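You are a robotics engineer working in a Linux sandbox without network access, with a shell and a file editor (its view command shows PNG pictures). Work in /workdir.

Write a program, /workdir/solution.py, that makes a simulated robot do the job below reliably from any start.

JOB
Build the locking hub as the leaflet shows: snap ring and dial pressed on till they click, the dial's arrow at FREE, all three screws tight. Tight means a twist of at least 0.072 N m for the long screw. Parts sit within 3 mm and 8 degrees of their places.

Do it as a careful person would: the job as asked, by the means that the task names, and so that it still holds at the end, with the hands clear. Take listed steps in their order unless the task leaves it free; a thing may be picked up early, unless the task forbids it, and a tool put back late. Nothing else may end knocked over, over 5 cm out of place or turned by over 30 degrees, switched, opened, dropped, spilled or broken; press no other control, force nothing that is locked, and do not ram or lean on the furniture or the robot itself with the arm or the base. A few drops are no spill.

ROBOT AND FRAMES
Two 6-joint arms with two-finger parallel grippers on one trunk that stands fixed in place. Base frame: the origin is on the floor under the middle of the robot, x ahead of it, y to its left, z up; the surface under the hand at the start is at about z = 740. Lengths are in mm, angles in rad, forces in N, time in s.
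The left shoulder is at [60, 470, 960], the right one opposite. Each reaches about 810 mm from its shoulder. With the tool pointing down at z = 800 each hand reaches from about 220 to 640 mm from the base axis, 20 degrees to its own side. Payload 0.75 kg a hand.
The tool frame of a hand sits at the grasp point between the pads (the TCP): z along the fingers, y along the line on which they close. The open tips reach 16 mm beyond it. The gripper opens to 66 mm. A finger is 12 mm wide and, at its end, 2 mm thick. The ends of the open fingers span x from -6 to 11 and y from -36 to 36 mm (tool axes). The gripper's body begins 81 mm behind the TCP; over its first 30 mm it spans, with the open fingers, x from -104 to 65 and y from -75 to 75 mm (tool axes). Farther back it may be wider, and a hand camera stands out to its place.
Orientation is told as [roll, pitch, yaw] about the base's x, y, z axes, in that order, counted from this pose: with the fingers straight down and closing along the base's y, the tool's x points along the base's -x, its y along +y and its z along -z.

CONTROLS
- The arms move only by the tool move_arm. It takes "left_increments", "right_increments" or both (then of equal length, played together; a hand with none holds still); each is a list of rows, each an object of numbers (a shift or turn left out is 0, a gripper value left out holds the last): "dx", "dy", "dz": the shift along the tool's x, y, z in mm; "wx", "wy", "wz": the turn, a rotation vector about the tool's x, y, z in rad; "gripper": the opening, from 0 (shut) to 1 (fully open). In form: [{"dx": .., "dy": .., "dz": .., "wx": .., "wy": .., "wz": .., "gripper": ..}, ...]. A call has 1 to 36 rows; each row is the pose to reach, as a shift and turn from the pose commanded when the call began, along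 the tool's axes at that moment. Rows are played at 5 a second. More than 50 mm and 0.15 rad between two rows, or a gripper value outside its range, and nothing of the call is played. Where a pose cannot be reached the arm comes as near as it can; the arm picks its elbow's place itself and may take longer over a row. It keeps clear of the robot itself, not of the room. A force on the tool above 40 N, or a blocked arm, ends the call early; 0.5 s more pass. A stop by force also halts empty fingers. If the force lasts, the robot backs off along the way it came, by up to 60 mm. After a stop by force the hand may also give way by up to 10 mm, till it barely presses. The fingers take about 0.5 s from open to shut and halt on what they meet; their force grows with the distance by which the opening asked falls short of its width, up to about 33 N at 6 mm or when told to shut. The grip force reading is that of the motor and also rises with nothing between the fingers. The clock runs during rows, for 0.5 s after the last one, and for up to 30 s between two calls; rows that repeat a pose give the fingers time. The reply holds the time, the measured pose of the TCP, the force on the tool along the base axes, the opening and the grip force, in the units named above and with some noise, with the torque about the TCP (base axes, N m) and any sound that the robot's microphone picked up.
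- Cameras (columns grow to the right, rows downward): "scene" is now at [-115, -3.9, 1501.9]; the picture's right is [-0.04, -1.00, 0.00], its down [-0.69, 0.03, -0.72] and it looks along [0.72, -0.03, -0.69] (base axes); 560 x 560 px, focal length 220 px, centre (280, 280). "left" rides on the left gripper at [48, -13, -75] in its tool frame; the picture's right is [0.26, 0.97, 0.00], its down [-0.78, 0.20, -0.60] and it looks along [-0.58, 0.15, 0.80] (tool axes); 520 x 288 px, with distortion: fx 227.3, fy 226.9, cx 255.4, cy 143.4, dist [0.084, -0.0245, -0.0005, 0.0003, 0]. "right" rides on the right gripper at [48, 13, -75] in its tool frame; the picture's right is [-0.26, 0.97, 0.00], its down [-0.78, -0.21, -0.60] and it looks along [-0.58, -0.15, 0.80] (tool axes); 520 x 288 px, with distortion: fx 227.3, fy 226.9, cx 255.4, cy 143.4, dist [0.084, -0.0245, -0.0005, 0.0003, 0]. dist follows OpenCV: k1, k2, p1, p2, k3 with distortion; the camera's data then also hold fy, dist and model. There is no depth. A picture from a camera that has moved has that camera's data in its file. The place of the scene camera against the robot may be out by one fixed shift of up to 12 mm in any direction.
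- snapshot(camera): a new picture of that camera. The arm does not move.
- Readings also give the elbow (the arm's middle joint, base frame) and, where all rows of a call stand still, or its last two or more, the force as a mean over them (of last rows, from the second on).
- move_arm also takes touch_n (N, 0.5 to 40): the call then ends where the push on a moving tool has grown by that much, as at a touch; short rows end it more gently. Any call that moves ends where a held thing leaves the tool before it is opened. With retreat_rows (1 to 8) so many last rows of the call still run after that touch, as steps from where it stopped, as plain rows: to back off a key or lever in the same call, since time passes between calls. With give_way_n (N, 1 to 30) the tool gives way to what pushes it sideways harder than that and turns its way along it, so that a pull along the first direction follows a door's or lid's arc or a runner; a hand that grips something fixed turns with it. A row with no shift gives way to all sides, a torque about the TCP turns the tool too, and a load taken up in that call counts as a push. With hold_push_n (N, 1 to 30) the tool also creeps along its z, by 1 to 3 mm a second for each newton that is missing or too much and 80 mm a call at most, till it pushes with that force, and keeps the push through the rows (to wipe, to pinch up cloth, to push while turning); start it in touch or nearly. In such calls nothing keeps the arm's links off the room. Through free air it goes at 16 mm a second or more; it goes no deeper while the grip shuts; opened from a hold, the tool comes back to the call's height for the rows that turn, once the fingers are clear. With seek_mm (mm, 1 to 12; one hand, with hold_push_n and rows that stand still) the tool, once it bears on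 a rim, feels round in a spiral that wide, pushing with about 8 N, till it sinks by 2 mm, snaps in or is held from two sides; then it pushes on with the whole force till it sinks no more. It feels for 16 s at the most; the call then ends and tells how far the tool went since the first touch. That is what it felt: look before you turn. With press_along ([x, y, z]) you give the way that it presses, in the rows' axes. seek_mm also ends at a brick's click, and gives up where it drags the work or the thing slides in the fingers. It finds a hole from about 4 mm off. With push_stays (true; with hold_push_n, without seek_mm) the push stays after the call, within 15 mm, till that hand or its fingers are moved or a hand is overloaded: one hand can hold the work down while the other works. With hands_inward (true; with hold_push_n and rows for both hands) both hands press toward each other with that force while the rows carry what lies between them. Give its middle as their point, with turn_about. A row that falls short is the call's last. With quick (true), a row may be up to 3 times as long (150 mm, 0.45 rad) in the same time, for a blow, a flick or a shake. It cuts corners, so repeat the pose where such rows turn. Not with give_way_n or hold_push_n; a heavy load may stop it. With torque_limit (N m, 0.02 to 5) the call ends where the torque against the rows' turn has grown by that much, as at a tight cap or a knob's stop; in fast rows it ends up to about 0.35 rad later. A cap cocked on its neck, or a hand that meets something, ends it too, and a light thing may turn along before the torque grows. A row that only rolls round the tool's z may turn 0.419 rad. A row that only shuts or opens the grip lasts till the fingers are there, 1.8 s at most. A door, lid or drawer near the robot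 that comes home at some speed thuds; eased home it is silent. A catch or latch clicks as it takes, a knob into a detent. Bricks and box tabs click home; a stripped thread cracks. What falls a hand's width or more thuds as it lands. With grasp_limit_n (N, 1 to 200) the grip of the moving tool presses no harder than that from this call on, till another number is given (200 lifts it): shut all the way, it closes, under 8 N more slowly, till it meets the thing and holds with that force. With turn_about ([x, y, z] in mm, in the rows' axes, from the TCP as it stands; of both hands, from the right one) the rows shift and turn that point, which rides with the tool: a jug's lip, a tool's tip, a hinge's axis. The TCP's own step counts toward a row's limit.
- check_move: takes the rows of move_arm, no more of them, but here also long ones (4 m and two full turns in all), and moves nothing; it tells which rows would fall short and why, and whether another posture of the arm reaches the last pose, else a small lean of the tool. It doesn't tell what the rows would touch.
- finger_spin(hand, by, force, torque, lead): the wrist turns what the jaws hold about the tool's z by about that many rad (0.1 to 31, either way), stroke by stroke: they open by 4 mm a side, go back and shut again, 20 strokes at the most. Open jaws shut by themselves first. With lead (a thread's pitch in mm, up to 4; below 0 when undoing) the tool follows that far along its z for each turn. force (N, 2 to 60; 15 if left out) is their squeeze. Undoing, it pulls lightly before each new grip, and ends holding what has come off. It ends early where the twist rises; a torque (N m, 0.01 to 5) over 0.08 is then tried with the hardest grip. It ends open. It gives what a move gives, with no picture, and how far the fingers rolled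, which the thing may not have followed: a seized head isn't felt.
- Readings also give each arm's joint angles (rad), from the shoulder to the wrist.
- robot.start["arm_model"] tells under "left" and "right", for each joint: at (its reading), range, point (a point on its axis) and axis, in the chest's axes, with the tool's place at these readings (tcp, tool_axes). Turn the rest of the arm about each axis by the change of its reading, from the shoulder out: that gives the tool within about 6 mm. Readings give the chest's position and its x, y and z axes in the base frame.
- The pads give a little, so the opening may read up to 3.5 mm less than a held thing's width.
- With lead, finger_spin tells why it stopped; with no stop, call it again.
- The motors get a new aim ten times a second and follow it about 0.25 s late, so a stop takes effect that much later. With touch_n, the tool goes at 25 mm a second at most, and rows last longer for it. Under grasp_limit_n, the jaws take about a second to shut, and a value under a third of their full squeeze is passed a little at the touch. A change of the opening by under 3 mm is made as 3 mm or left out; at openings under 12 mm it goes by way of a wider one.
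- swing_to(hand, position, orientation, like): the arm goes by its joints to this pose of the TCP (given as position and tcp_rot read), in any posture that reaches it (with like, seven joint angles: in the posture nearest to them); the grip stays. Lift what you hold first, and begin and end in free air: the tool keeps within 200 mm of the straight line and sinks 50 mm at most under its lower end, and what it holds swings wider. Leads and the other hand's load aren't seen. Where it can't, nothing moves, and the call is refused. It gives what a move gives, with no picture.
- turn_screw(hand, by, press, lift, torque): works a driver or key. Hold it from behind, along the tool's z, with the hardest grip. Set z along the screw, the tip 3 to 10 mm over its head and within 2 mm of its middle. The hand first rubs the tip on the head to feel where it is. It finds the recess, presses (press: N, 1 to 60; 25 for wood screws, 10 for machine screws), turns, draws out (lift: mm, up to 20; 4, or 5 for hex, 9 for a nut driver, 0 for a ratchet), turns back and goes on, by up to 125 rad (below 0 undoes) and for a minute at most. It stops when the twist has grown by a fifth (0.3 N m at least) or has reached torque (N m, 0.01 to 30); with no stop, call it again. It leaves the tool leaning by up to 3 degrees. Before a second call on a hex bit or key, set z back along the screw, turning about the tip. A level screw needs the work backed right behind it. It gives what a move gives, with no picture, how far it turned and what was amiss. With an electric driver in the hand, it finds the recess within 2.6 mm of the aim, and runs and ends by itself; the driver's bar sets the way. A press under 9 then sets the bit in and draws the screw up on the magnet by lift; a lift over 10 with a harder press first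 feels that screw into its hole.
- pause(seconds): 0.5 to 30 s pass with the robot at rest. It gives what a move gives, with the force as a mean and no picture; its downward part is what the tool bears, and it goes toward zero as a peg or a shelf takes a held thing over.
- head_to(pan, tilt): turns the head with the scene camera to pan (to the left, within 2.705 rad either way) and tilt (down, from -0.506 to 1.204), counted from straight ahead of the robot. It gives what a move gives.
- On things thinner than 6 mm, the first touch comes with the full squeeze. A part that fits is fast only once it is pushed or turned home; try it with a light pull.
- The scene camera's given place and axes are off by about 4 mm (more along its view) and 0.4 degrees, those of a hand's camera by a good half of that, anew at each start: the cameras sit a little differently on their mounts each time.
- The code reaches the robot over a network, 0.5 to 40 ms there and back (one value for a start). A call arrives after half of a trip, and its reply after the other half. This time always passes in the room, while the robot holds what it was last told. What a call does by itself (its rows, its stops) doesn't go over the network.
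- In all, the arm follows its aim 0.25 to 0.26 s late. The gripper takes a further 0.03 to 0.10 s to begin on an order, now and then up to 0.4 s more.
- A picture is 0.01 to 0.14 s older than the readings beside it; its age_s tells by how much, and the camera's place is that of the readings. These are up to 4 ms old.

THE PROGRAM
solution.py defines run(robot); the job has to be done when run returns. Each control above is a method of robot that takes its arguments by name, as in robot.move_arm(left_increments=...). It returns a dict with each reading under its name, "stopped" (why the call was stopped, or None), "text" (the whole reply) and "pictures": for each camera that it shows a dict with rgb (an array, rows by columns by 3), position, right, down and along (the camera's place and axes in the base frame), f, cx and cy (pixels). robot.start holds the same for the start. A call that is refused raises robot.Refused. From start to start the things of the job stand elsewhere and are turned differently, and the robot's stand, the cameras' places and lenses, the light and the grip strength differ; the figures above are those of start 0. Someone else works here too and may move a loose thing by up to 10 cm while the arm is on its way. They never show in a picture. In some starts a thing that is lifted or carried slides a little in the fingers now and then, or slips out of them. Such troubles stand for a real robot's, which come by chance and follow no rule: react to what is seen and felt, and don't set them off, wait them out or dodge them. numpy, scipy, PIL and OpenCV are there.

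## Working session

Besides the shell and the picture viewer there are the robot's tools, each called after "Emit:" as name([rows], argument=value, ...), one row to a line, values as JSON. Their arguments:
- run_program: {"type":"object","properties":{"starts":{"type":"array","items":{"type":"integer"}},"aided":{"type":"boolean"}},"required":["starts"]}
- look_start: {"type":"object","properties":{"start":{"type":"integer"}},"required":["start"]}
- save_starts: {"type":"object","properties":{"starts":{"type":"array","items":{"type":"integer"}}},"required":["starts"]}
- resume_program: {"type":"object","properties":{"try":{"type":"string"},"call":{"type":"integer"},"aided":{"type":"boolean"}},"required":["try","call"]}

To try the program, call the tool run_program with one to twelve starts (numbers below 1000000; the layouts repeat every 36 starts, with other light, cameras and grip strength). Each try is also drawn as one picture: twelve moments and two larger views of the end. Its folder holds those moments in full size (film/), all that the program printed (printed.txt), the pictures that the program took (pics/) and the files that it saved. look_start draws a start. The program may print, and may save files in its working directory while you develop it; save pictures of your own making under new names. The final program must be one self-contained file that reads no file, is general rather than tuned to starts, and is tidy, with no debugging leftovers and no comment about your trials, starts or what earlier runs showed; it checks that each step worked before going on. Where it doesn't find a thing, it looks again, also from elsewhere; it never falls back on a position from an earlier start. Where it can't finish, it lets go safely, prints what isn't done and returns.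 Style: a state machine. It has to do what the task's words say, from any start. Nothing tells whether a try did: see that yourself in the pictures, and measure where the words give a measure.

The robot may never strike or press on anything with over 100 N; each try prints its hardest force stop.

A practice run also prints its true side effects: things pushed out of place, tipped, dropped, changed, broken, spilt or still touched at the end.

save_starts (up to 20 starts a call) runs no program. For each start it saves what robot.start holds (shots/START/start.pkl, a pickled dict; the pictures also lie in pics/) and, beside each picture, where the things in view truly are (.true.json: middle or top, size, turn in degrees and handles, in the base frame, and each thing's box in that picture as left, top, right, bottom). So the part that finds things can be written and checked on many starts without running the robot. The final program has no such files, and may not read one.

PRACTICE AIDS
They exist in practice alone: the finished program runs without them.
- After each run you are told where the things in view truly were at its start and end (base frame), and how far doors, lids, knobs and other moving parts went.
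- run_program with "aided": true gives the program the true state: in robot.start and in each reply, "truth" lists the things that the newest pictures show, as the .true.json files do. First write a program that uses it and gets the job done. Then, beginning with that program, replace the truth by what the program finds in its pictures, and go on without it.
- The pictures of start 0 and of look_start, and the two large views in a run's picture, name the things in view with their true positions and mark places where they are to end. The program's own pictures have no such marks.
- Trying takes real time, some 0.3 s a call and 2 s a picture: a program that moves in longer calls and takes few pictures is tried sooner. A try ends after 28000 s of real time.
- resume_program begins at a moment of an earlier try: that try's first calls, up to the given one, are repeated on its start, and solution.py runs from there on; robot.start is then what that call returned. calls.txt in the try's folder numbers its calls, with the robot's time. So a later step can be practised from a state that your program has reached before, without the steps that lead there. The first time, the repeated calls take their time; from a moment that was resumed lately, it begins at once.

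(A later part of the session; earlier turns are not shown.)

View /workdir/tmp/v.png

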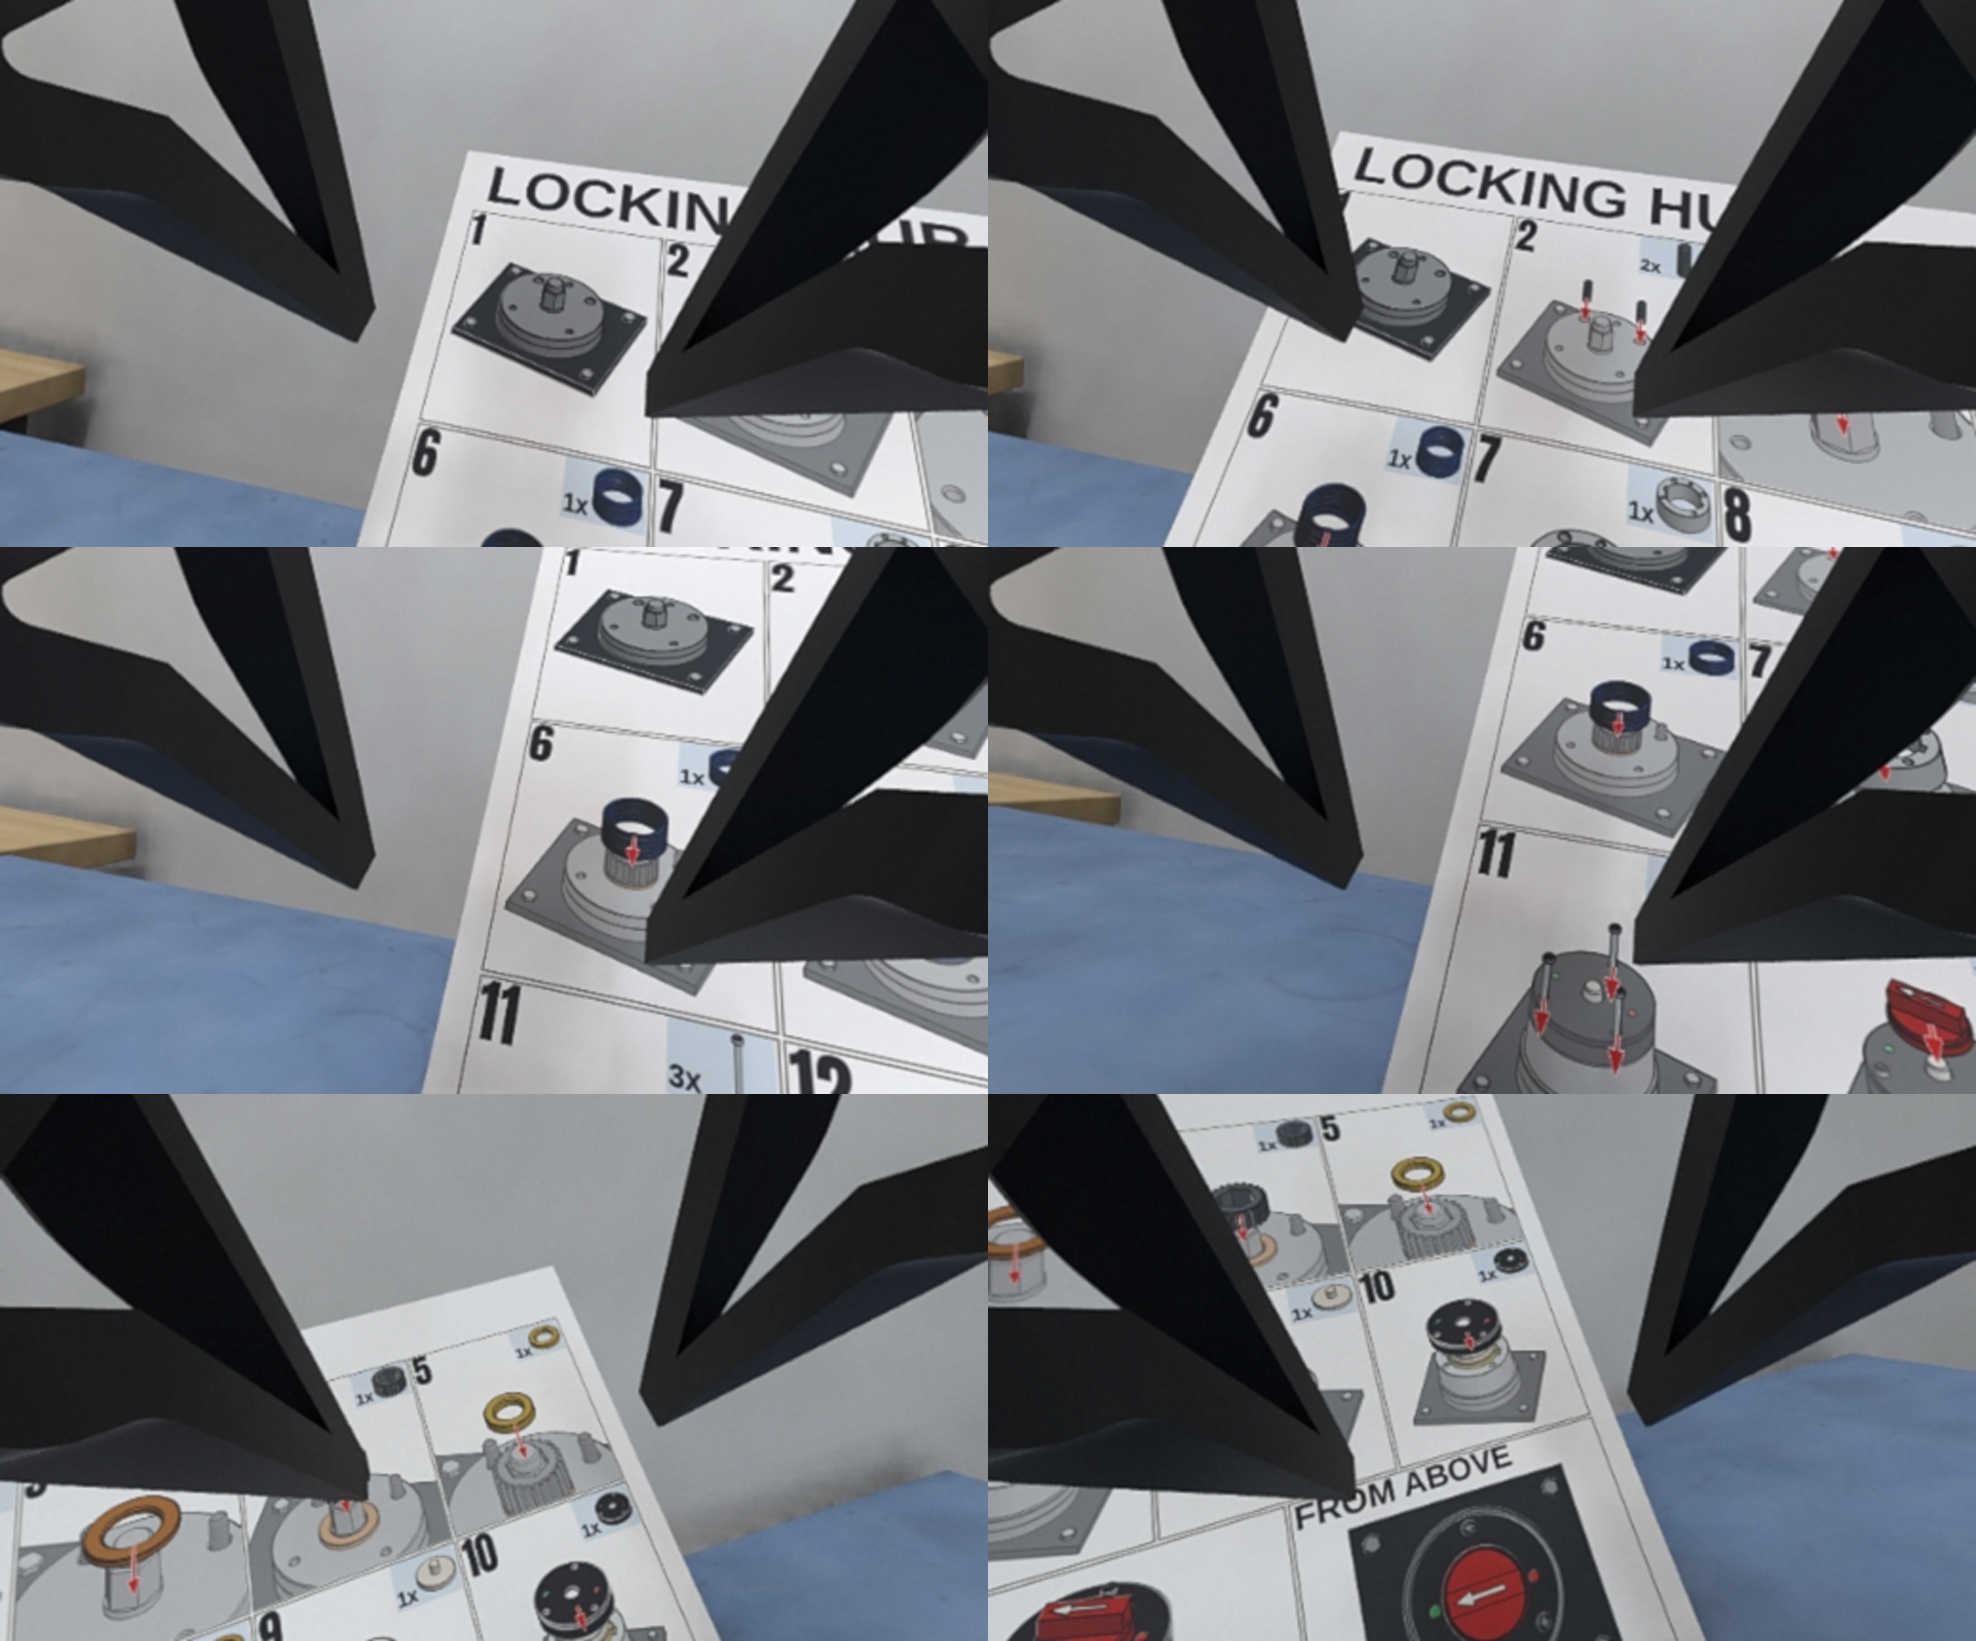

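```bash
cd /workdir
python3 - <<'E'
import pickle,numpy as np
from scipy.spatial.transform import Rotation as Rot
np.set_printoptions(precision=3,suppress=True,linewidth=150)
def unroll(m):
    q=np.array(m['at']);P=np.array(m['point']);A=np.array(m['axis']);t=np.array(m['tcp']);R=np.array(m['tool_axes']).T
    for j in range(7):
        if not A[j].any(): continue
        M=Rot.from_rotvec(-q[j]*A[j]/np.linalg.norm(A[j])).as_matrix()
        for k in range(j+1,7):
            P[k]=P[j]+M@(P[k]-P[j]);A[k]=M@A[k]
        t=P[j]+M@(t-P[j]);R=M@R
    return P,A,t,R
for side in ('left','right'):
    L=[unroll(pickle.load(open(f'shots/{i}/start.pkl','rb'))['arm_model'][side]) for i in range(20)]
    for k in range(4):
        X=np.array([l[k] for l in L]); print(side,k,'\n',X.mean(0),'\nstd',X.std(0).max())
E
```

```text
left 0 
 [[ 60.    470.    -48.01 ]
 [ 60.    470.      0.   ]
 [ 60.    470.      0.   ]
 [119.555 469.997 300.002]
 [119.544 470.006 499.996]
 [119.554 469.997 600.001]
 [119.554 470.007 704.738]] 
std 0.07927499984820784
left 1 
 [[ 0.  0. -1.]
 [ 0.  1.  0.]
 [ 0.  0.  0.]
 [ 0.  1. -0.]
 [-0. -0. -1.]
 [-0.  1. -0.]
 [ 0. -0. -1.]] 
std 8.252078991106576e-05
left 2 
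 [119.479 470.009 799.739] 
std 0.08434127371620738
left 3 
 [[ 1.     0.001 -0.001]
 [-0.001  1.     0.   ]
 [ 0.001 -0.     1.   ]] 
std 8.422948884477156e-05
right 0 
 [[  60.    -470.     -48.07 ]
 [  60.    -470.       0.   ]
 [  60.    -470.       0.   ]
 [ 119.544 -470.002  300.007]
 [ 119.538 -469.994  499.989]
 [ 119.532 -469.989  600.004]
 [ 119.524 -469.994  704.745]] 
std 0.0837151153140286
right 1 
 [[ 0.  0.  1.]
 [ 0.  1.  0.]
 [ 0.  0.  0.]
 [ 0.  1.  0.]
 [-0.  0.  1.]
 [ 0.  1.  0.]
 [-0. -0.  1.]] 
std 9.983193804179542e-05
right 2 
 [ 119.434 -469.993  799.752] 
std 0.10263802195898267
right 3 
 [[ 1.    -0.001 -0.001]
 [ 0.001  1.    -0.   ]
 [ 0.001  0.     1.   ]] 
std 0.00011645013967771477
```

Emit:
save_starts(starts=[36,37,38,39,40,41,42,43,44,45,46,47,48,49,50,51,52,53,54,55])

```text
shots/36: start.pkl, pics/000_scene.true.json, pics/000_right.true.json, pics/000_left.true.json
shots/37: start.pkl, pics/000_scene.true.json, pics/000_right.true.json, pics/000_left.true.json
shots/38: start.pkl, pics/000_scene.true.json, pics/000_right.true.json, pics/000_left.true.json
shots/39: start.pkl, pics/000_scene.true.json, pics/000_right.true.json, pics/000_left.true.json
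shots/40: start.pkl, pics/000_scene.true.json, pics/000_right.true.json, pics/000_left.true.json
shots/41: start.pkl, pics/000_scene.true.json, pics/000_right.true.json, pics/000_left.true.json
shots/42: start.pkl, pics/000_scene.true.json, pics/000_right.true.json, pics/000_left.true.json
shots/43: start.pkl, pics/000_scene.true.json, pics/000_right.true.json, pics/000_left.true.json
shots/44: start.pkl, pics/000_scene.true.json, pics/000_right.true.json, pics/000_left.true.json
shots/45: start.pkl, pics/000_scene.true.json, pics/000_right.true.json, pics/000_left.true.json
shots/46: start.pkl, pics/000_scene.true.json, pics/000_right.true.json, pics/000_left.true.json
shots/47: start.pkl, pics/000_scene.true.json, pics/000_right.true.json, pics/000_left.true.json
shots/48: start.pkl, pics/000_scene.true.json, pics/000_right.true.json, pics/000_left.true.json
shots/49: start.pkl, pics/000_scene.true.json, pics/000_right.true.json, pics/000_left.true.json
shots/50: start.pkl, pics/000_scene.true.json, pics/000_right.true.json, pics/000_left.true.json
shots/51: start.pkl, pics/000_scene.true.json, pics/000_right.true.json, pics/000_left.true.json
shots/52: start.pkl, pics/000_scene.true.json, pics/000_right.true.json, pics/000_left.true.json
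shots/53: start.pkl, pics/000_scene.true.json, pics/000_right.true.json, pics/000_left.true.json
shots/54: start.pkl, pics/000_scene.true.json, pics/000_right.true.json, pics/000_left.true.json
shots/55: start.pkl, pics/000_scene.true.json, pics/000_right.true.json, pics/000_left.true.json
```

```bash
cd /workdir; cat > tmp/ortho.py <<'E'
import pickle, numpy as np, cv2, json, sys
def proj(c,P):
    d=P-c['position']; x=d@c['right'];y=d@c['down'];z=d@c['along']
    return c['cx']+c['f']*x/z, c['cy']+c['f']*y/z
def ortho(c,z=765,res=2.0,xr=(200,760),yr=(-600,600)):
    xs=np.arange(xr[1],xr[0],-res); ys=np.arange(yr[1],yr[0],-res)
    X,Y=np.meshgrid(xs,ys,indexing='ij')
    u,v=proj(c,np.stack([X,Y,np.full_like(X,z)],-1))
    return cv2.remap(c['rgb'],u.astype('f4'),v.astype('f4'),cv2.INTER_CUBIC)
if __name__=='__main__':
    ims=[]
    for i in range(20):
        s=pickle.load(open(f'shots/{i}/start.pkl','rb'))
        im=ortho(s['pictures']['scene'],res=2.5).copy()
        for sy in (470,-470):
            cv2.circle(im,(int((600-sy)/2.5),int((760-60)/2.5)),int(595/2.5),(255,255,0),1)
        cv2.putText(im,str(i),(5,20),0,0.7,(255,255,0),2)
        ims.append(im)
    cv2.imwrite('tmp/v.png',np.vstack([np.hstack(ims[k*4:k*4+4]) for k in range(5)])[...,::-1])
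E
python3 tmp/ortho.py
```

```text
(no output)
```

View /workdir/tmp/v.png

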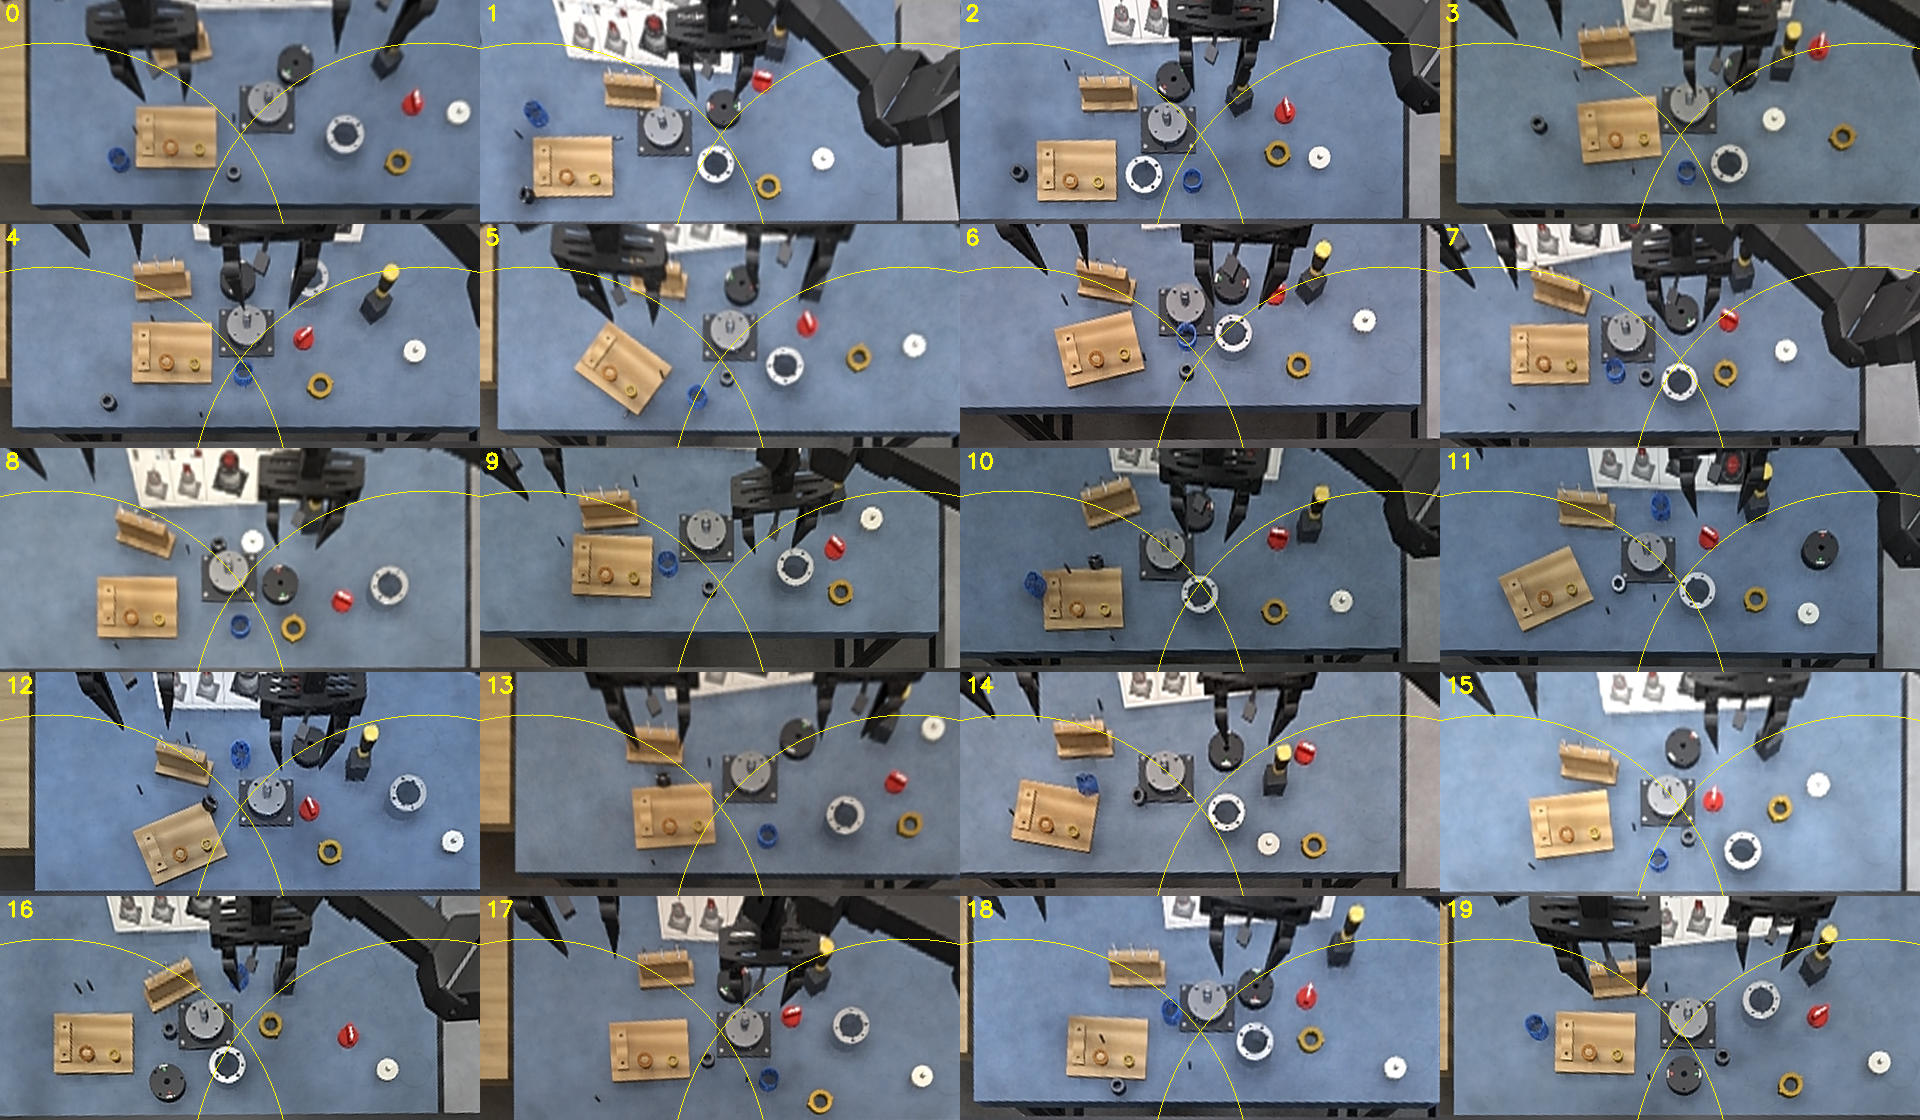

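```bash
cd /workdir; cat > tmp/lib1.py <<'E'
import numpy as np, cv2, pickle
from scipy.spatial.transform import Rotation as Rot
np.set_printoptions(precision=2,suppress=True,linewidth=170)
R0=np.diag([-1.,1.,-1.])
def rz(a): c,s=np.cos(a),np.sin(a); return np.array([[c,-s,0],[s,c,0],[0,0,1.]])
def ry(a): c,s=np.cos(a),np.sin(a); return np.array([[c,0,s],[0,1.,0],[-s,0,c]])
def rx(a): c,s=np.cos(a),np.sin(a); return np.array([[1.,0,0],[0,c,-s],[0,s,c]])
def rpy2R(rpy): return rz(rpy[2])@ry(rpy[1])@rx(rpy[0])@R0
def tool(h,lean): return rz(h)@ry(-lean)@R0
def wrap(a): return (a+np.pi)%(2*np.pi)-np.pi
SH={'left':np.array([60,470,960.]),'right':np.array([60,-470,960.])}
SG={'left':-1.,'right':1.}
LU=np.hypot(59.55,300); AU=np.arctan2(59.55,300)
LO=np.array([-3.054,-1.815,0.035,-3.054,-1.8326,-3.054]); HI=np.array([3.054,1.2217,3.1067,3.054,2.199,3.054])
def fk(side,q):
    s=SG[side]; A=rz(s*q[0])@ry(q[1]); p=SH[side]+A@[59.55,0,300]; A=A@ry(q[2]); p=p+A@[0,0,300]
    A=A@rz(s*q[3])@ry(q[4])@rz(s*q[5]); return p+199.75*A[:,2],A
def ik(side,p,R):
    s=SG[side]; w=p-199.75*R[:,2]-SH[side]; d=np.linalg.norm(w)
    if d>605: return None
    az=np.arctan2(w[1],w[0]); el=np.arctan2(np.hypot(w[0],w[1]),w[2])
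    a=np.arccos((LU**2+d*d-300**2)/(2*LU*d)); b=np.arccos((d*d-LU**2-300**2)/(2*LU*300))
    q1=el-a-AU; q2=b+AU
    M=(rz(az)@ry(q1+q2)).T@R
    q=np.array([s*az,q1,q2,s*np.arctan2(M[1,2],M[0,2]),np.arccos(np.clip(M[2,2],-1,1)),s*np.arctan2(M[2,1],-M[2,0])])
    return q if (q>LO).all() and (q<HI).all() else None
LOG=[]
class Arm:
    def __init__(s,robot,side):
        s.r=robot; s.side=side; s.last=robot.start
        s.p,s.R=s.meas()
    def meas(s):
        return np.array(s.last[s.side+'_position'],float), rpy2R(s.last[s.side+'_tcp_rot'])
    def q(s): return np.delete(np.array(s.last[s.side+'_joint angles']),2)
    def play(s,poses,grip=None,**kw):
        rows=[]
        for p,R in poses:
            row=dict(zip(['dx','dy','dz','wx','wy','wz'],[float(v) for v in np.r_[s.R.T@(p-s.p),Rot.from_matrix(s.R.T@R).as_rotvec()]]))
            if grip is not None: row['gripper']=grip
            rows.append(row)
        s.last=s.r.move_arm(**{s.side+'_increments':rows},**kw)
        s.p,s.R=poses[-1]
        LOG.append(dict(kind='move',side=s.side,p=s.p,R=s.R,qc=ik(s.side,s.p,s.R),reply={k:v for k,v in s.last.items() if k not in('pictures',)}))
        if s.last['stopped']: print('STOP',s.last['stopped']); s.p,s.R=s.meas()
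        return s.last
    def go(s,p,R=None,grip=None,step=40,hold=1,**kw):
        p=np.array(p,float); R=s.R if R is None else R
        q1=ik(s.side,p,R); q0=ik(s.side,s.p,s.R)
        assert q1 is not None,(p,R)
        d=p-s.p; w=Rot.from_matrix(s.R.T@R).as_rotvec()
        n=int(max(1,np.ceil(np.linalg.norm(d)/step),np.ceil(np.linalg.norm(w)/0.11)))
        if n>3 and q0 is not None:
            n=max(n,int(np.ceil(abs(q1-q0).max()/0.11)))
            poses=[fk(s.side,q0+(q1-q0)*k/n) for k in range(1,n+1)]
        else:
            poses=[(s.p+d*k/n,s.R@Rot.from_rotvec(w*k/n).as_matrix()) for k in range(1,n+1)]
        poses+=[poses[-1]]*hold
        while len(poses)>30:
            s.play(poses[:20],grip,**kw); poses=poses[20:]
        return s.play(poses,grip,**kw)
    def snap(s,tag=''):
        r=s.r.snapshot(camera=s.side)
        LOG.append(dict(kind='pic',side=s.side,tag=tag,pic=r['pictures'][s.side],truth=r.get('truth'),q=s.q(),meas=s.meas(),width=s.last[s.side+'_gripper_width']))
        return r
    def heading(s,p): d=np.array(p)[:2]-SH[s.side][:2]; return np.arctan2(d[1],d[0])
    def minlean(s,p,h,lim=585):
        for l in np.arange(0,1.2,0.02):
            if np.linalg.norm(p-199.75*tool(h,l)[:,2]-SH[s.side])<lim: return l
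def save(): pickle.dump(LOG,open('log.pkl','wb'))
E
cat > tmp/e4.py <<'E'
def run(robot):
    a=Arm(robot,'right'); b=Arm(robot,'left')
    print(fk('left',b.q()),b.meas()); print(ik('right',*a.meas()),a.q())
    a.go([300,-350,1000],R0); b.go([330,400,1000],R0)
    T={}
    for t in robot.start['truth']+robot.snapshot(camera='scene')['truth']: T[t['name']]=t
    T['base']=dict(centre=[447,-65,765],foot_top_z=[740,790])
    def views(arm,name,dzs=(25,)):
        t=T[name]; c=np.array([*t['centre'][:2],t['foot_top_z'][1]],float)
        h0=arm.heading(c)
        first=True
        for dh,lean,back,dz in [(0,-0.45,-25,40),(0,0,5,30),(0,0.3,25,25),(1.2,0,5,30),(-1.2,0,5,30)]:
            h=h0+dh
            p=c+rz(h)@[back,0,dz]
            while ik(arm.side,p+[0,0,60],tool(h,lean)) is None and lean<0.6: lean+=0.05
            if ik(arm.side,p+[0,0,60],tool(h,lean)) is None: print('skip',name,dh); continue
            if first: arm.go(p+[0,0,60],tool(h,lean)); first=False
            arm.go(p,tool(h,lean)); arm.snap(name)
        arm.go(arm.p+[0,0,60])
    for n in ['base','hub dial','hub body','nylon cam','clutch ring','hub cover','stubby screwdriver']: views(a,n)
    a.go([300,-350,1000],R0)
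    for n in ['drive gear','snap ring','bronze thrust washer','long screw','dowel pin']: views(b,n)
    save()
E
cat tmp/lib1.py tmp/e4.py > solution.py
```

```text
(no output)
```

Emit:
run_program(starts=[12], aided=true)

```text
start 12: the program ran to its end; ended at 210 s after 148 calls; force stops 0; side effects: none; picture: runs/007_start12/film.png
truly, at the start (base frame, mm): dowel pin middle [606.0, 134.0, 753.0], turned 151.0 degrees; dowel pin middle [474.0, 257.0, 753.0], turned -101.0 degrees; bronze thrust washer middle [302.0, 151.0, 766.0], turned -67.0 degrees; drive gear middle [433.0, 78.0, 758.0], turned 132.0 degrees; return spring middle [561.0, 0.0, 753.0], turned 172.0 degrees; hub body middle [446.0, -413.0, 757.0], turned -24.0 degrees; clutch ring middle [315.0, -227.0, 747.0], turned 52.0 degrees; nylon cam middle [340.0, -537.0, 753.0], turned -172.0 degrees; hub cover middle [583.0, -175.0, 750.0], turned 58.0 degrees; snap ring middle [324.0, 85.0, 767.0], turned -67.0 degrees; long screw middle [543.0, 183.0, 784.0], turned -105.0 degrees; long screw middle [533.0, 145.0, 784.0], turned -105.0 degrees; long screw middle [523.0, 106.0, 784.0], turned -105.0 degrees; hub dial middle [426.0, -176.0, 752.0], turned -157.0 degrees; gear board middle [338.0, 156.0, 753.0], turned -67.0 degrees; stubby screwdriver middle [531.0, -299.0, 794.0], turned -97.0 degrees
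truly, at the end (base frame, mm): dowel pin middle [474.0, 257.0, 753.0], turned -101.0 degrees; bronze thrust washer middle [302.0, 151.0, 766.0], turned -67.0 degrees; drive gear middle [433.0, 78.0, 758.0], turned 132.0 degrees; return spring middle [561.0, 0.0, 753.0], turned 172.0 degrees; hub body middle [447.0, -414.0, 757.0], turned -23.0 degrees; clutch ring middle [325.0, -287.0, 747.0], turned 50.0 degrees; nylon cam middle [340.0, -537.0, 753.0], turned -172.0 degrees; hub cover middle [585.0, -175.0, 750.0], turned 60.0 degrees; snap ring middle [324.0, 85.0, 767.0], turned -67.0 degrees; long screw middle [533.0, 145.0, 784.0], turned -105.0 degrees; long screw middle [523.0, 106.0, 784.0], turned -105.0 degrees; hub dial middle [426.0, -176.0, 752.0], turned -157.0 degrees; long screw holder middle [533.0, 145.0, 766.0], turned -105.0 degrees; gear board middle [338.0, 156.0, 753.0], turned -67.0 degrees; stubby screwdriver middle [531.0, -299.0, 794.0], turned -97.0 degrees; screwdriver holder middle [529.0, -295.0, 760.0], turned -91.0 degrees
(array([ 325.61,  136.62, 1060.62]), array([[-1.  ,  0.  , -0.01],
       [ 0.  ,  1.  ,  0.01],
       [ 0.01,  0.01, -1.  ]])) (array([ 325.6,  136.5, 1060.4]), array([[-1.  ,  0.  , -0.01],
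       [ 0.  ,  1.  ,  0.01],
       [ 0.01,  0.01, -1.  ]]))
[ 0.93  0.38  1.34 -0.    1.44  0.92] [ 0.93  0.38  1.34 -0.    1.44  0.92]
```

```bash
cd /workdir; ls runs/007_start12; cat > tmp/show.py <<'E'
import pickle,sys,cv2,numpy as np
def load(run): return pickle.load(open(f'/workdir/runs/{run}/log.pkl','rb'))
def grid(ims,cols,out='/workdir/tmp/v.png'):
    h=max(i.shape[0] for i in ims); w=max(i.shape[1] for i in ims)
    ims=[np.pad(i,((0,h-i.shape[0]),(0,w-i.shape[1]),(0,0))) for i in ims]
    while len(ims)%cols: ims.append(np.zeros_like(ims[0]))
    cv2.imwrite(out,np.vstack([np.hstack(ims[k:k+cols]) for k in range(0,len(ims),cols)])[...,::-1])
def up(im,f,label=None,gamma=1.0):
    im=cv2.resize(np.ascontiguousarray(im),None,fx=f,fy=f,interpolation=cv2.INTER_CUBIC)
    if gamma!=1: im=(255*(im/255.)**gamma).astype('u1')
    if label is not None: cv2.putText(im,str(label),(4,16),0,0.55,(255,255,0),1,cv2.LINE_AA)
    return im
if __name__=='__main__':
    L=[e for e in load(sys.argv[1]) if e['kind']=='pic']
    tags=sys.argv[2].split(',')
    ims=[up(e['pic']['rgb'][::-1,::-1][70:288,110:410],2.1,f"{i} {e['tag']}",0.75) for i,e in enumerate(L) if e['tag'] in tags]
    grid(ims,3)
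E
python3 tmp/show.py 007_start12 "base,hub body"
```

```text
calls.txt
film
film.png
log.pkl
pics
printed.txt
solution.py
```

View /workdir/tmp/v.png

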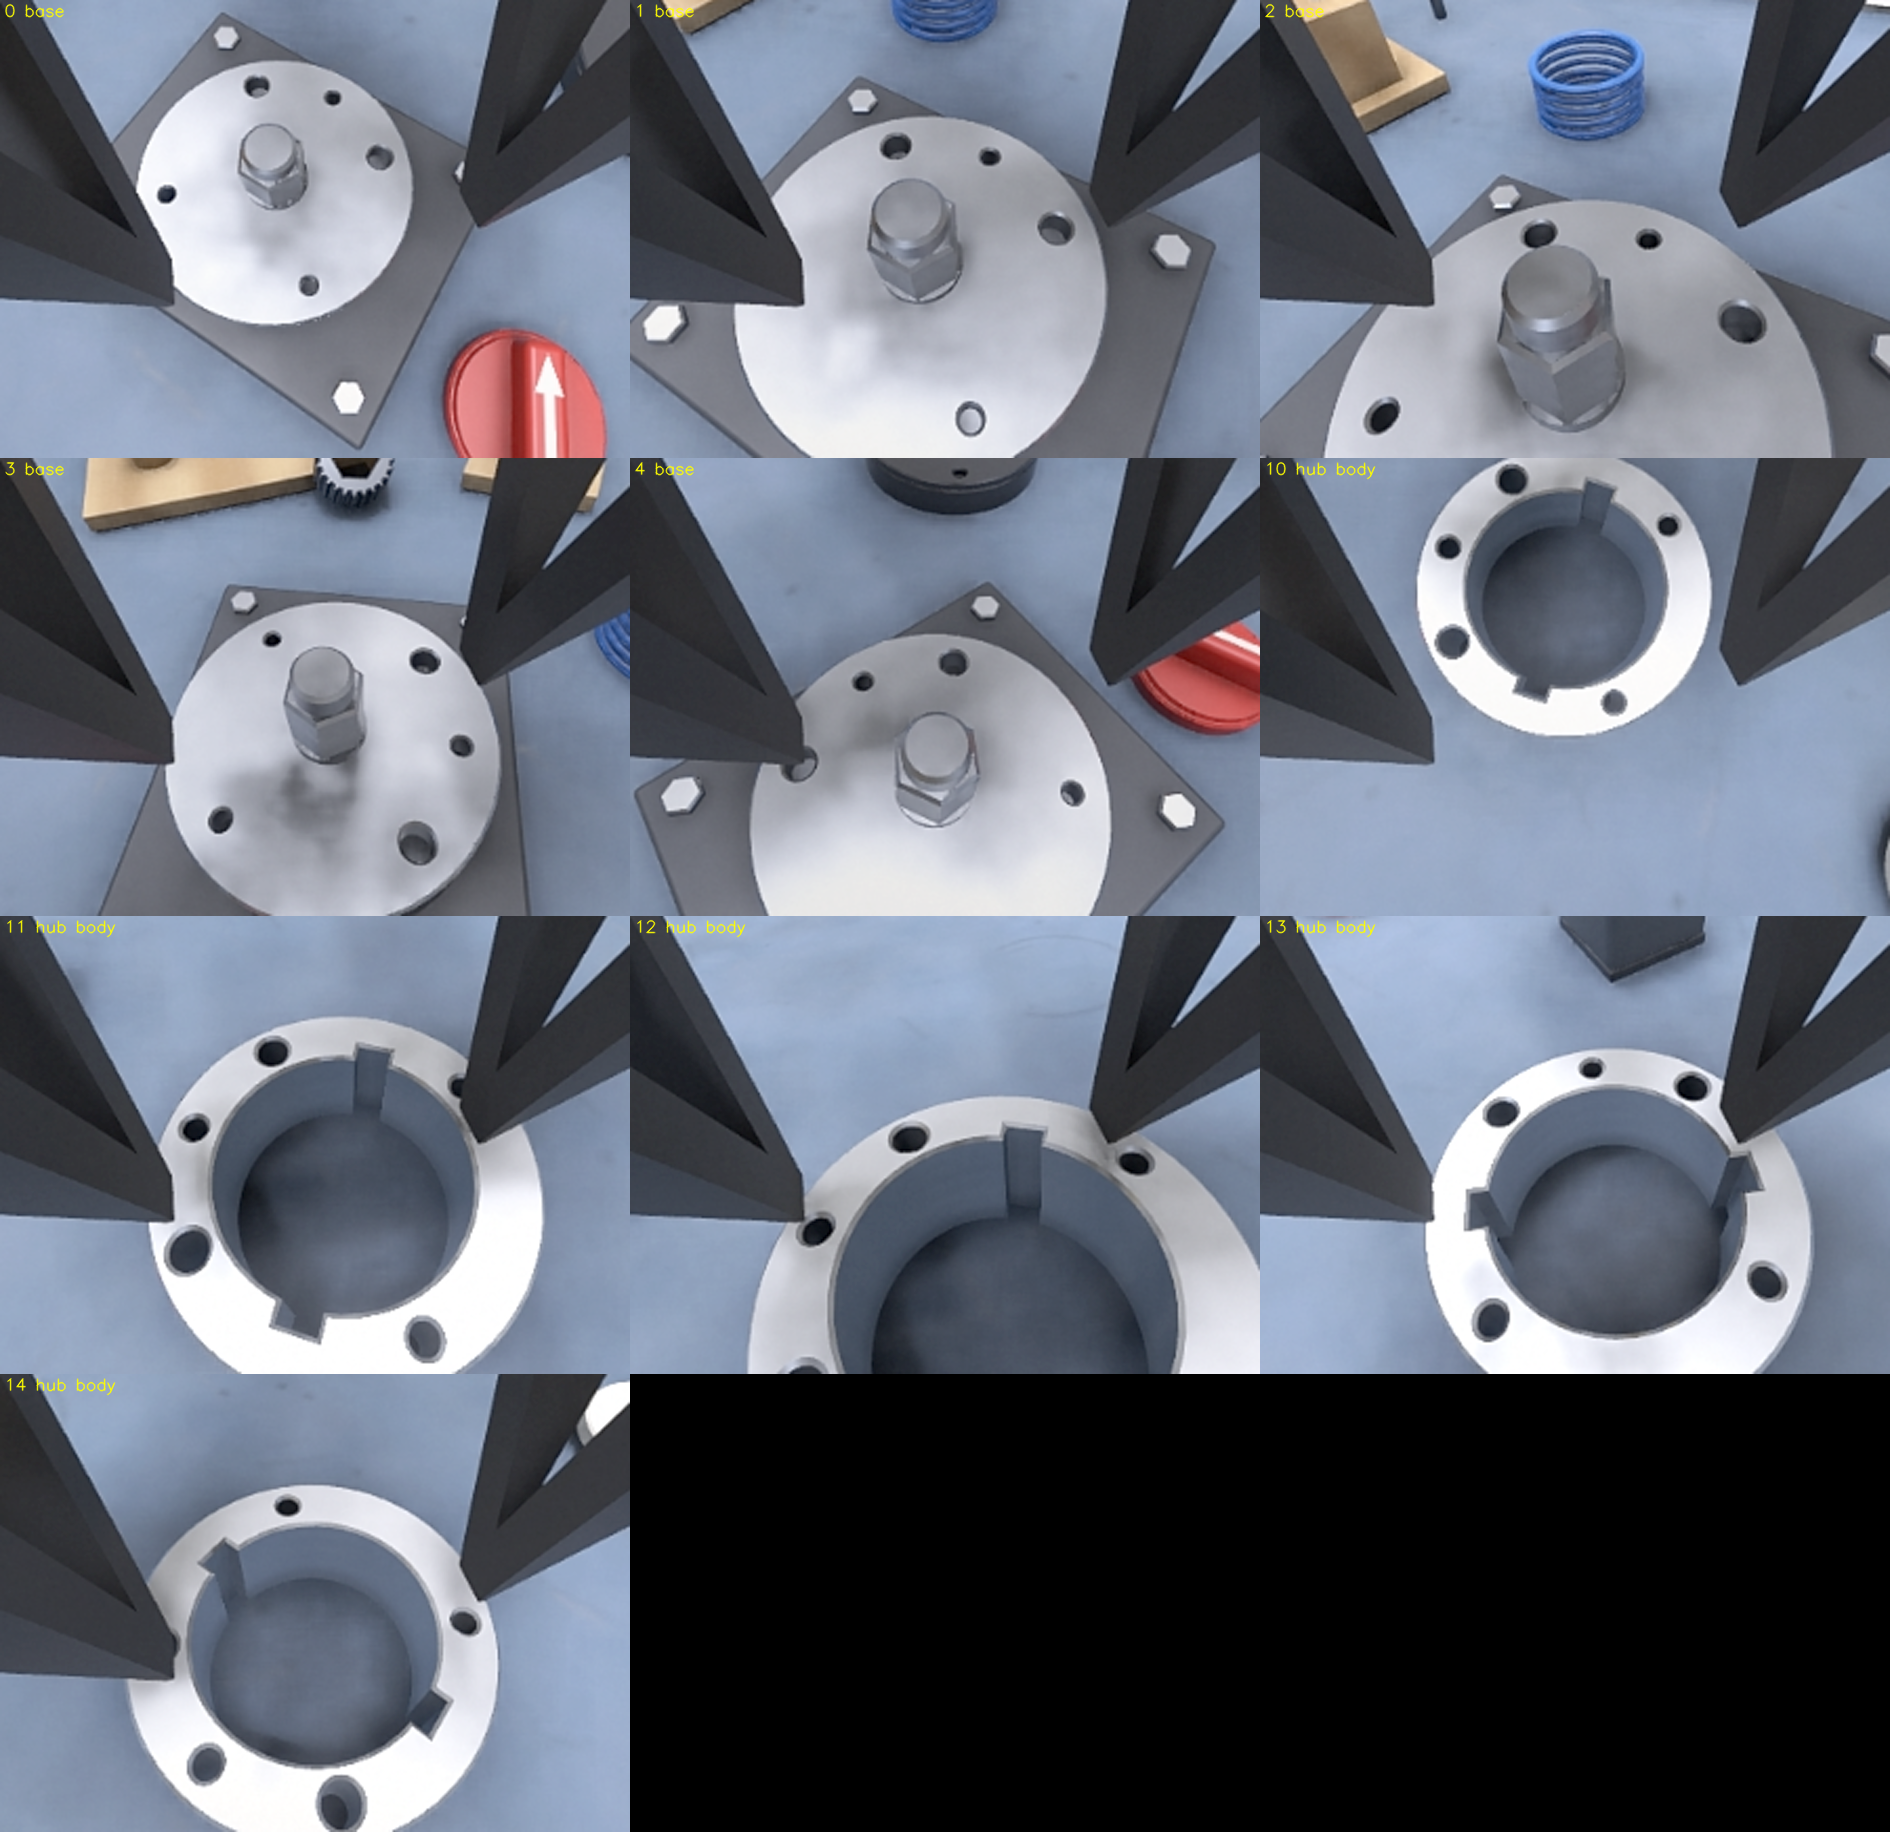

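```bash
cd /workdir; cat > tmp/s2.py <<'E'
import sys; sys.path.insert(0,'tmp')
from show import *
L=[e for e in load(sys.argv[1]) if e['kind']=='pic']
idx=[int(x) for x in sys.argv[2].split(',')]
grid([up(L[i]['pic']['rgb'][::-1,::-1][70:288,110:410],2.1,f"{i} {L[i]['tag']}",0.7) for i in idx],3)
print([(i,e['tag']) for i,e in enumerate(L)][::5])
E
python3 tmp/s2.py 007_start12 5,6,7,15,16,17,18,20,25,26,27,28
```

```text
[(0, 'base'), (5, 'hub dial'), (10, 'hub body'), (15, 'nylon cam'), (20, 'clutch ring'), (25, 'hub cover'), (30, 'stubby screwdriver'), (35, 'drive gear'), (40, 'snap ring'), (45, 'bronze thrust washer'), (50, 'long screw'), (55, 'dowel pin')]
```

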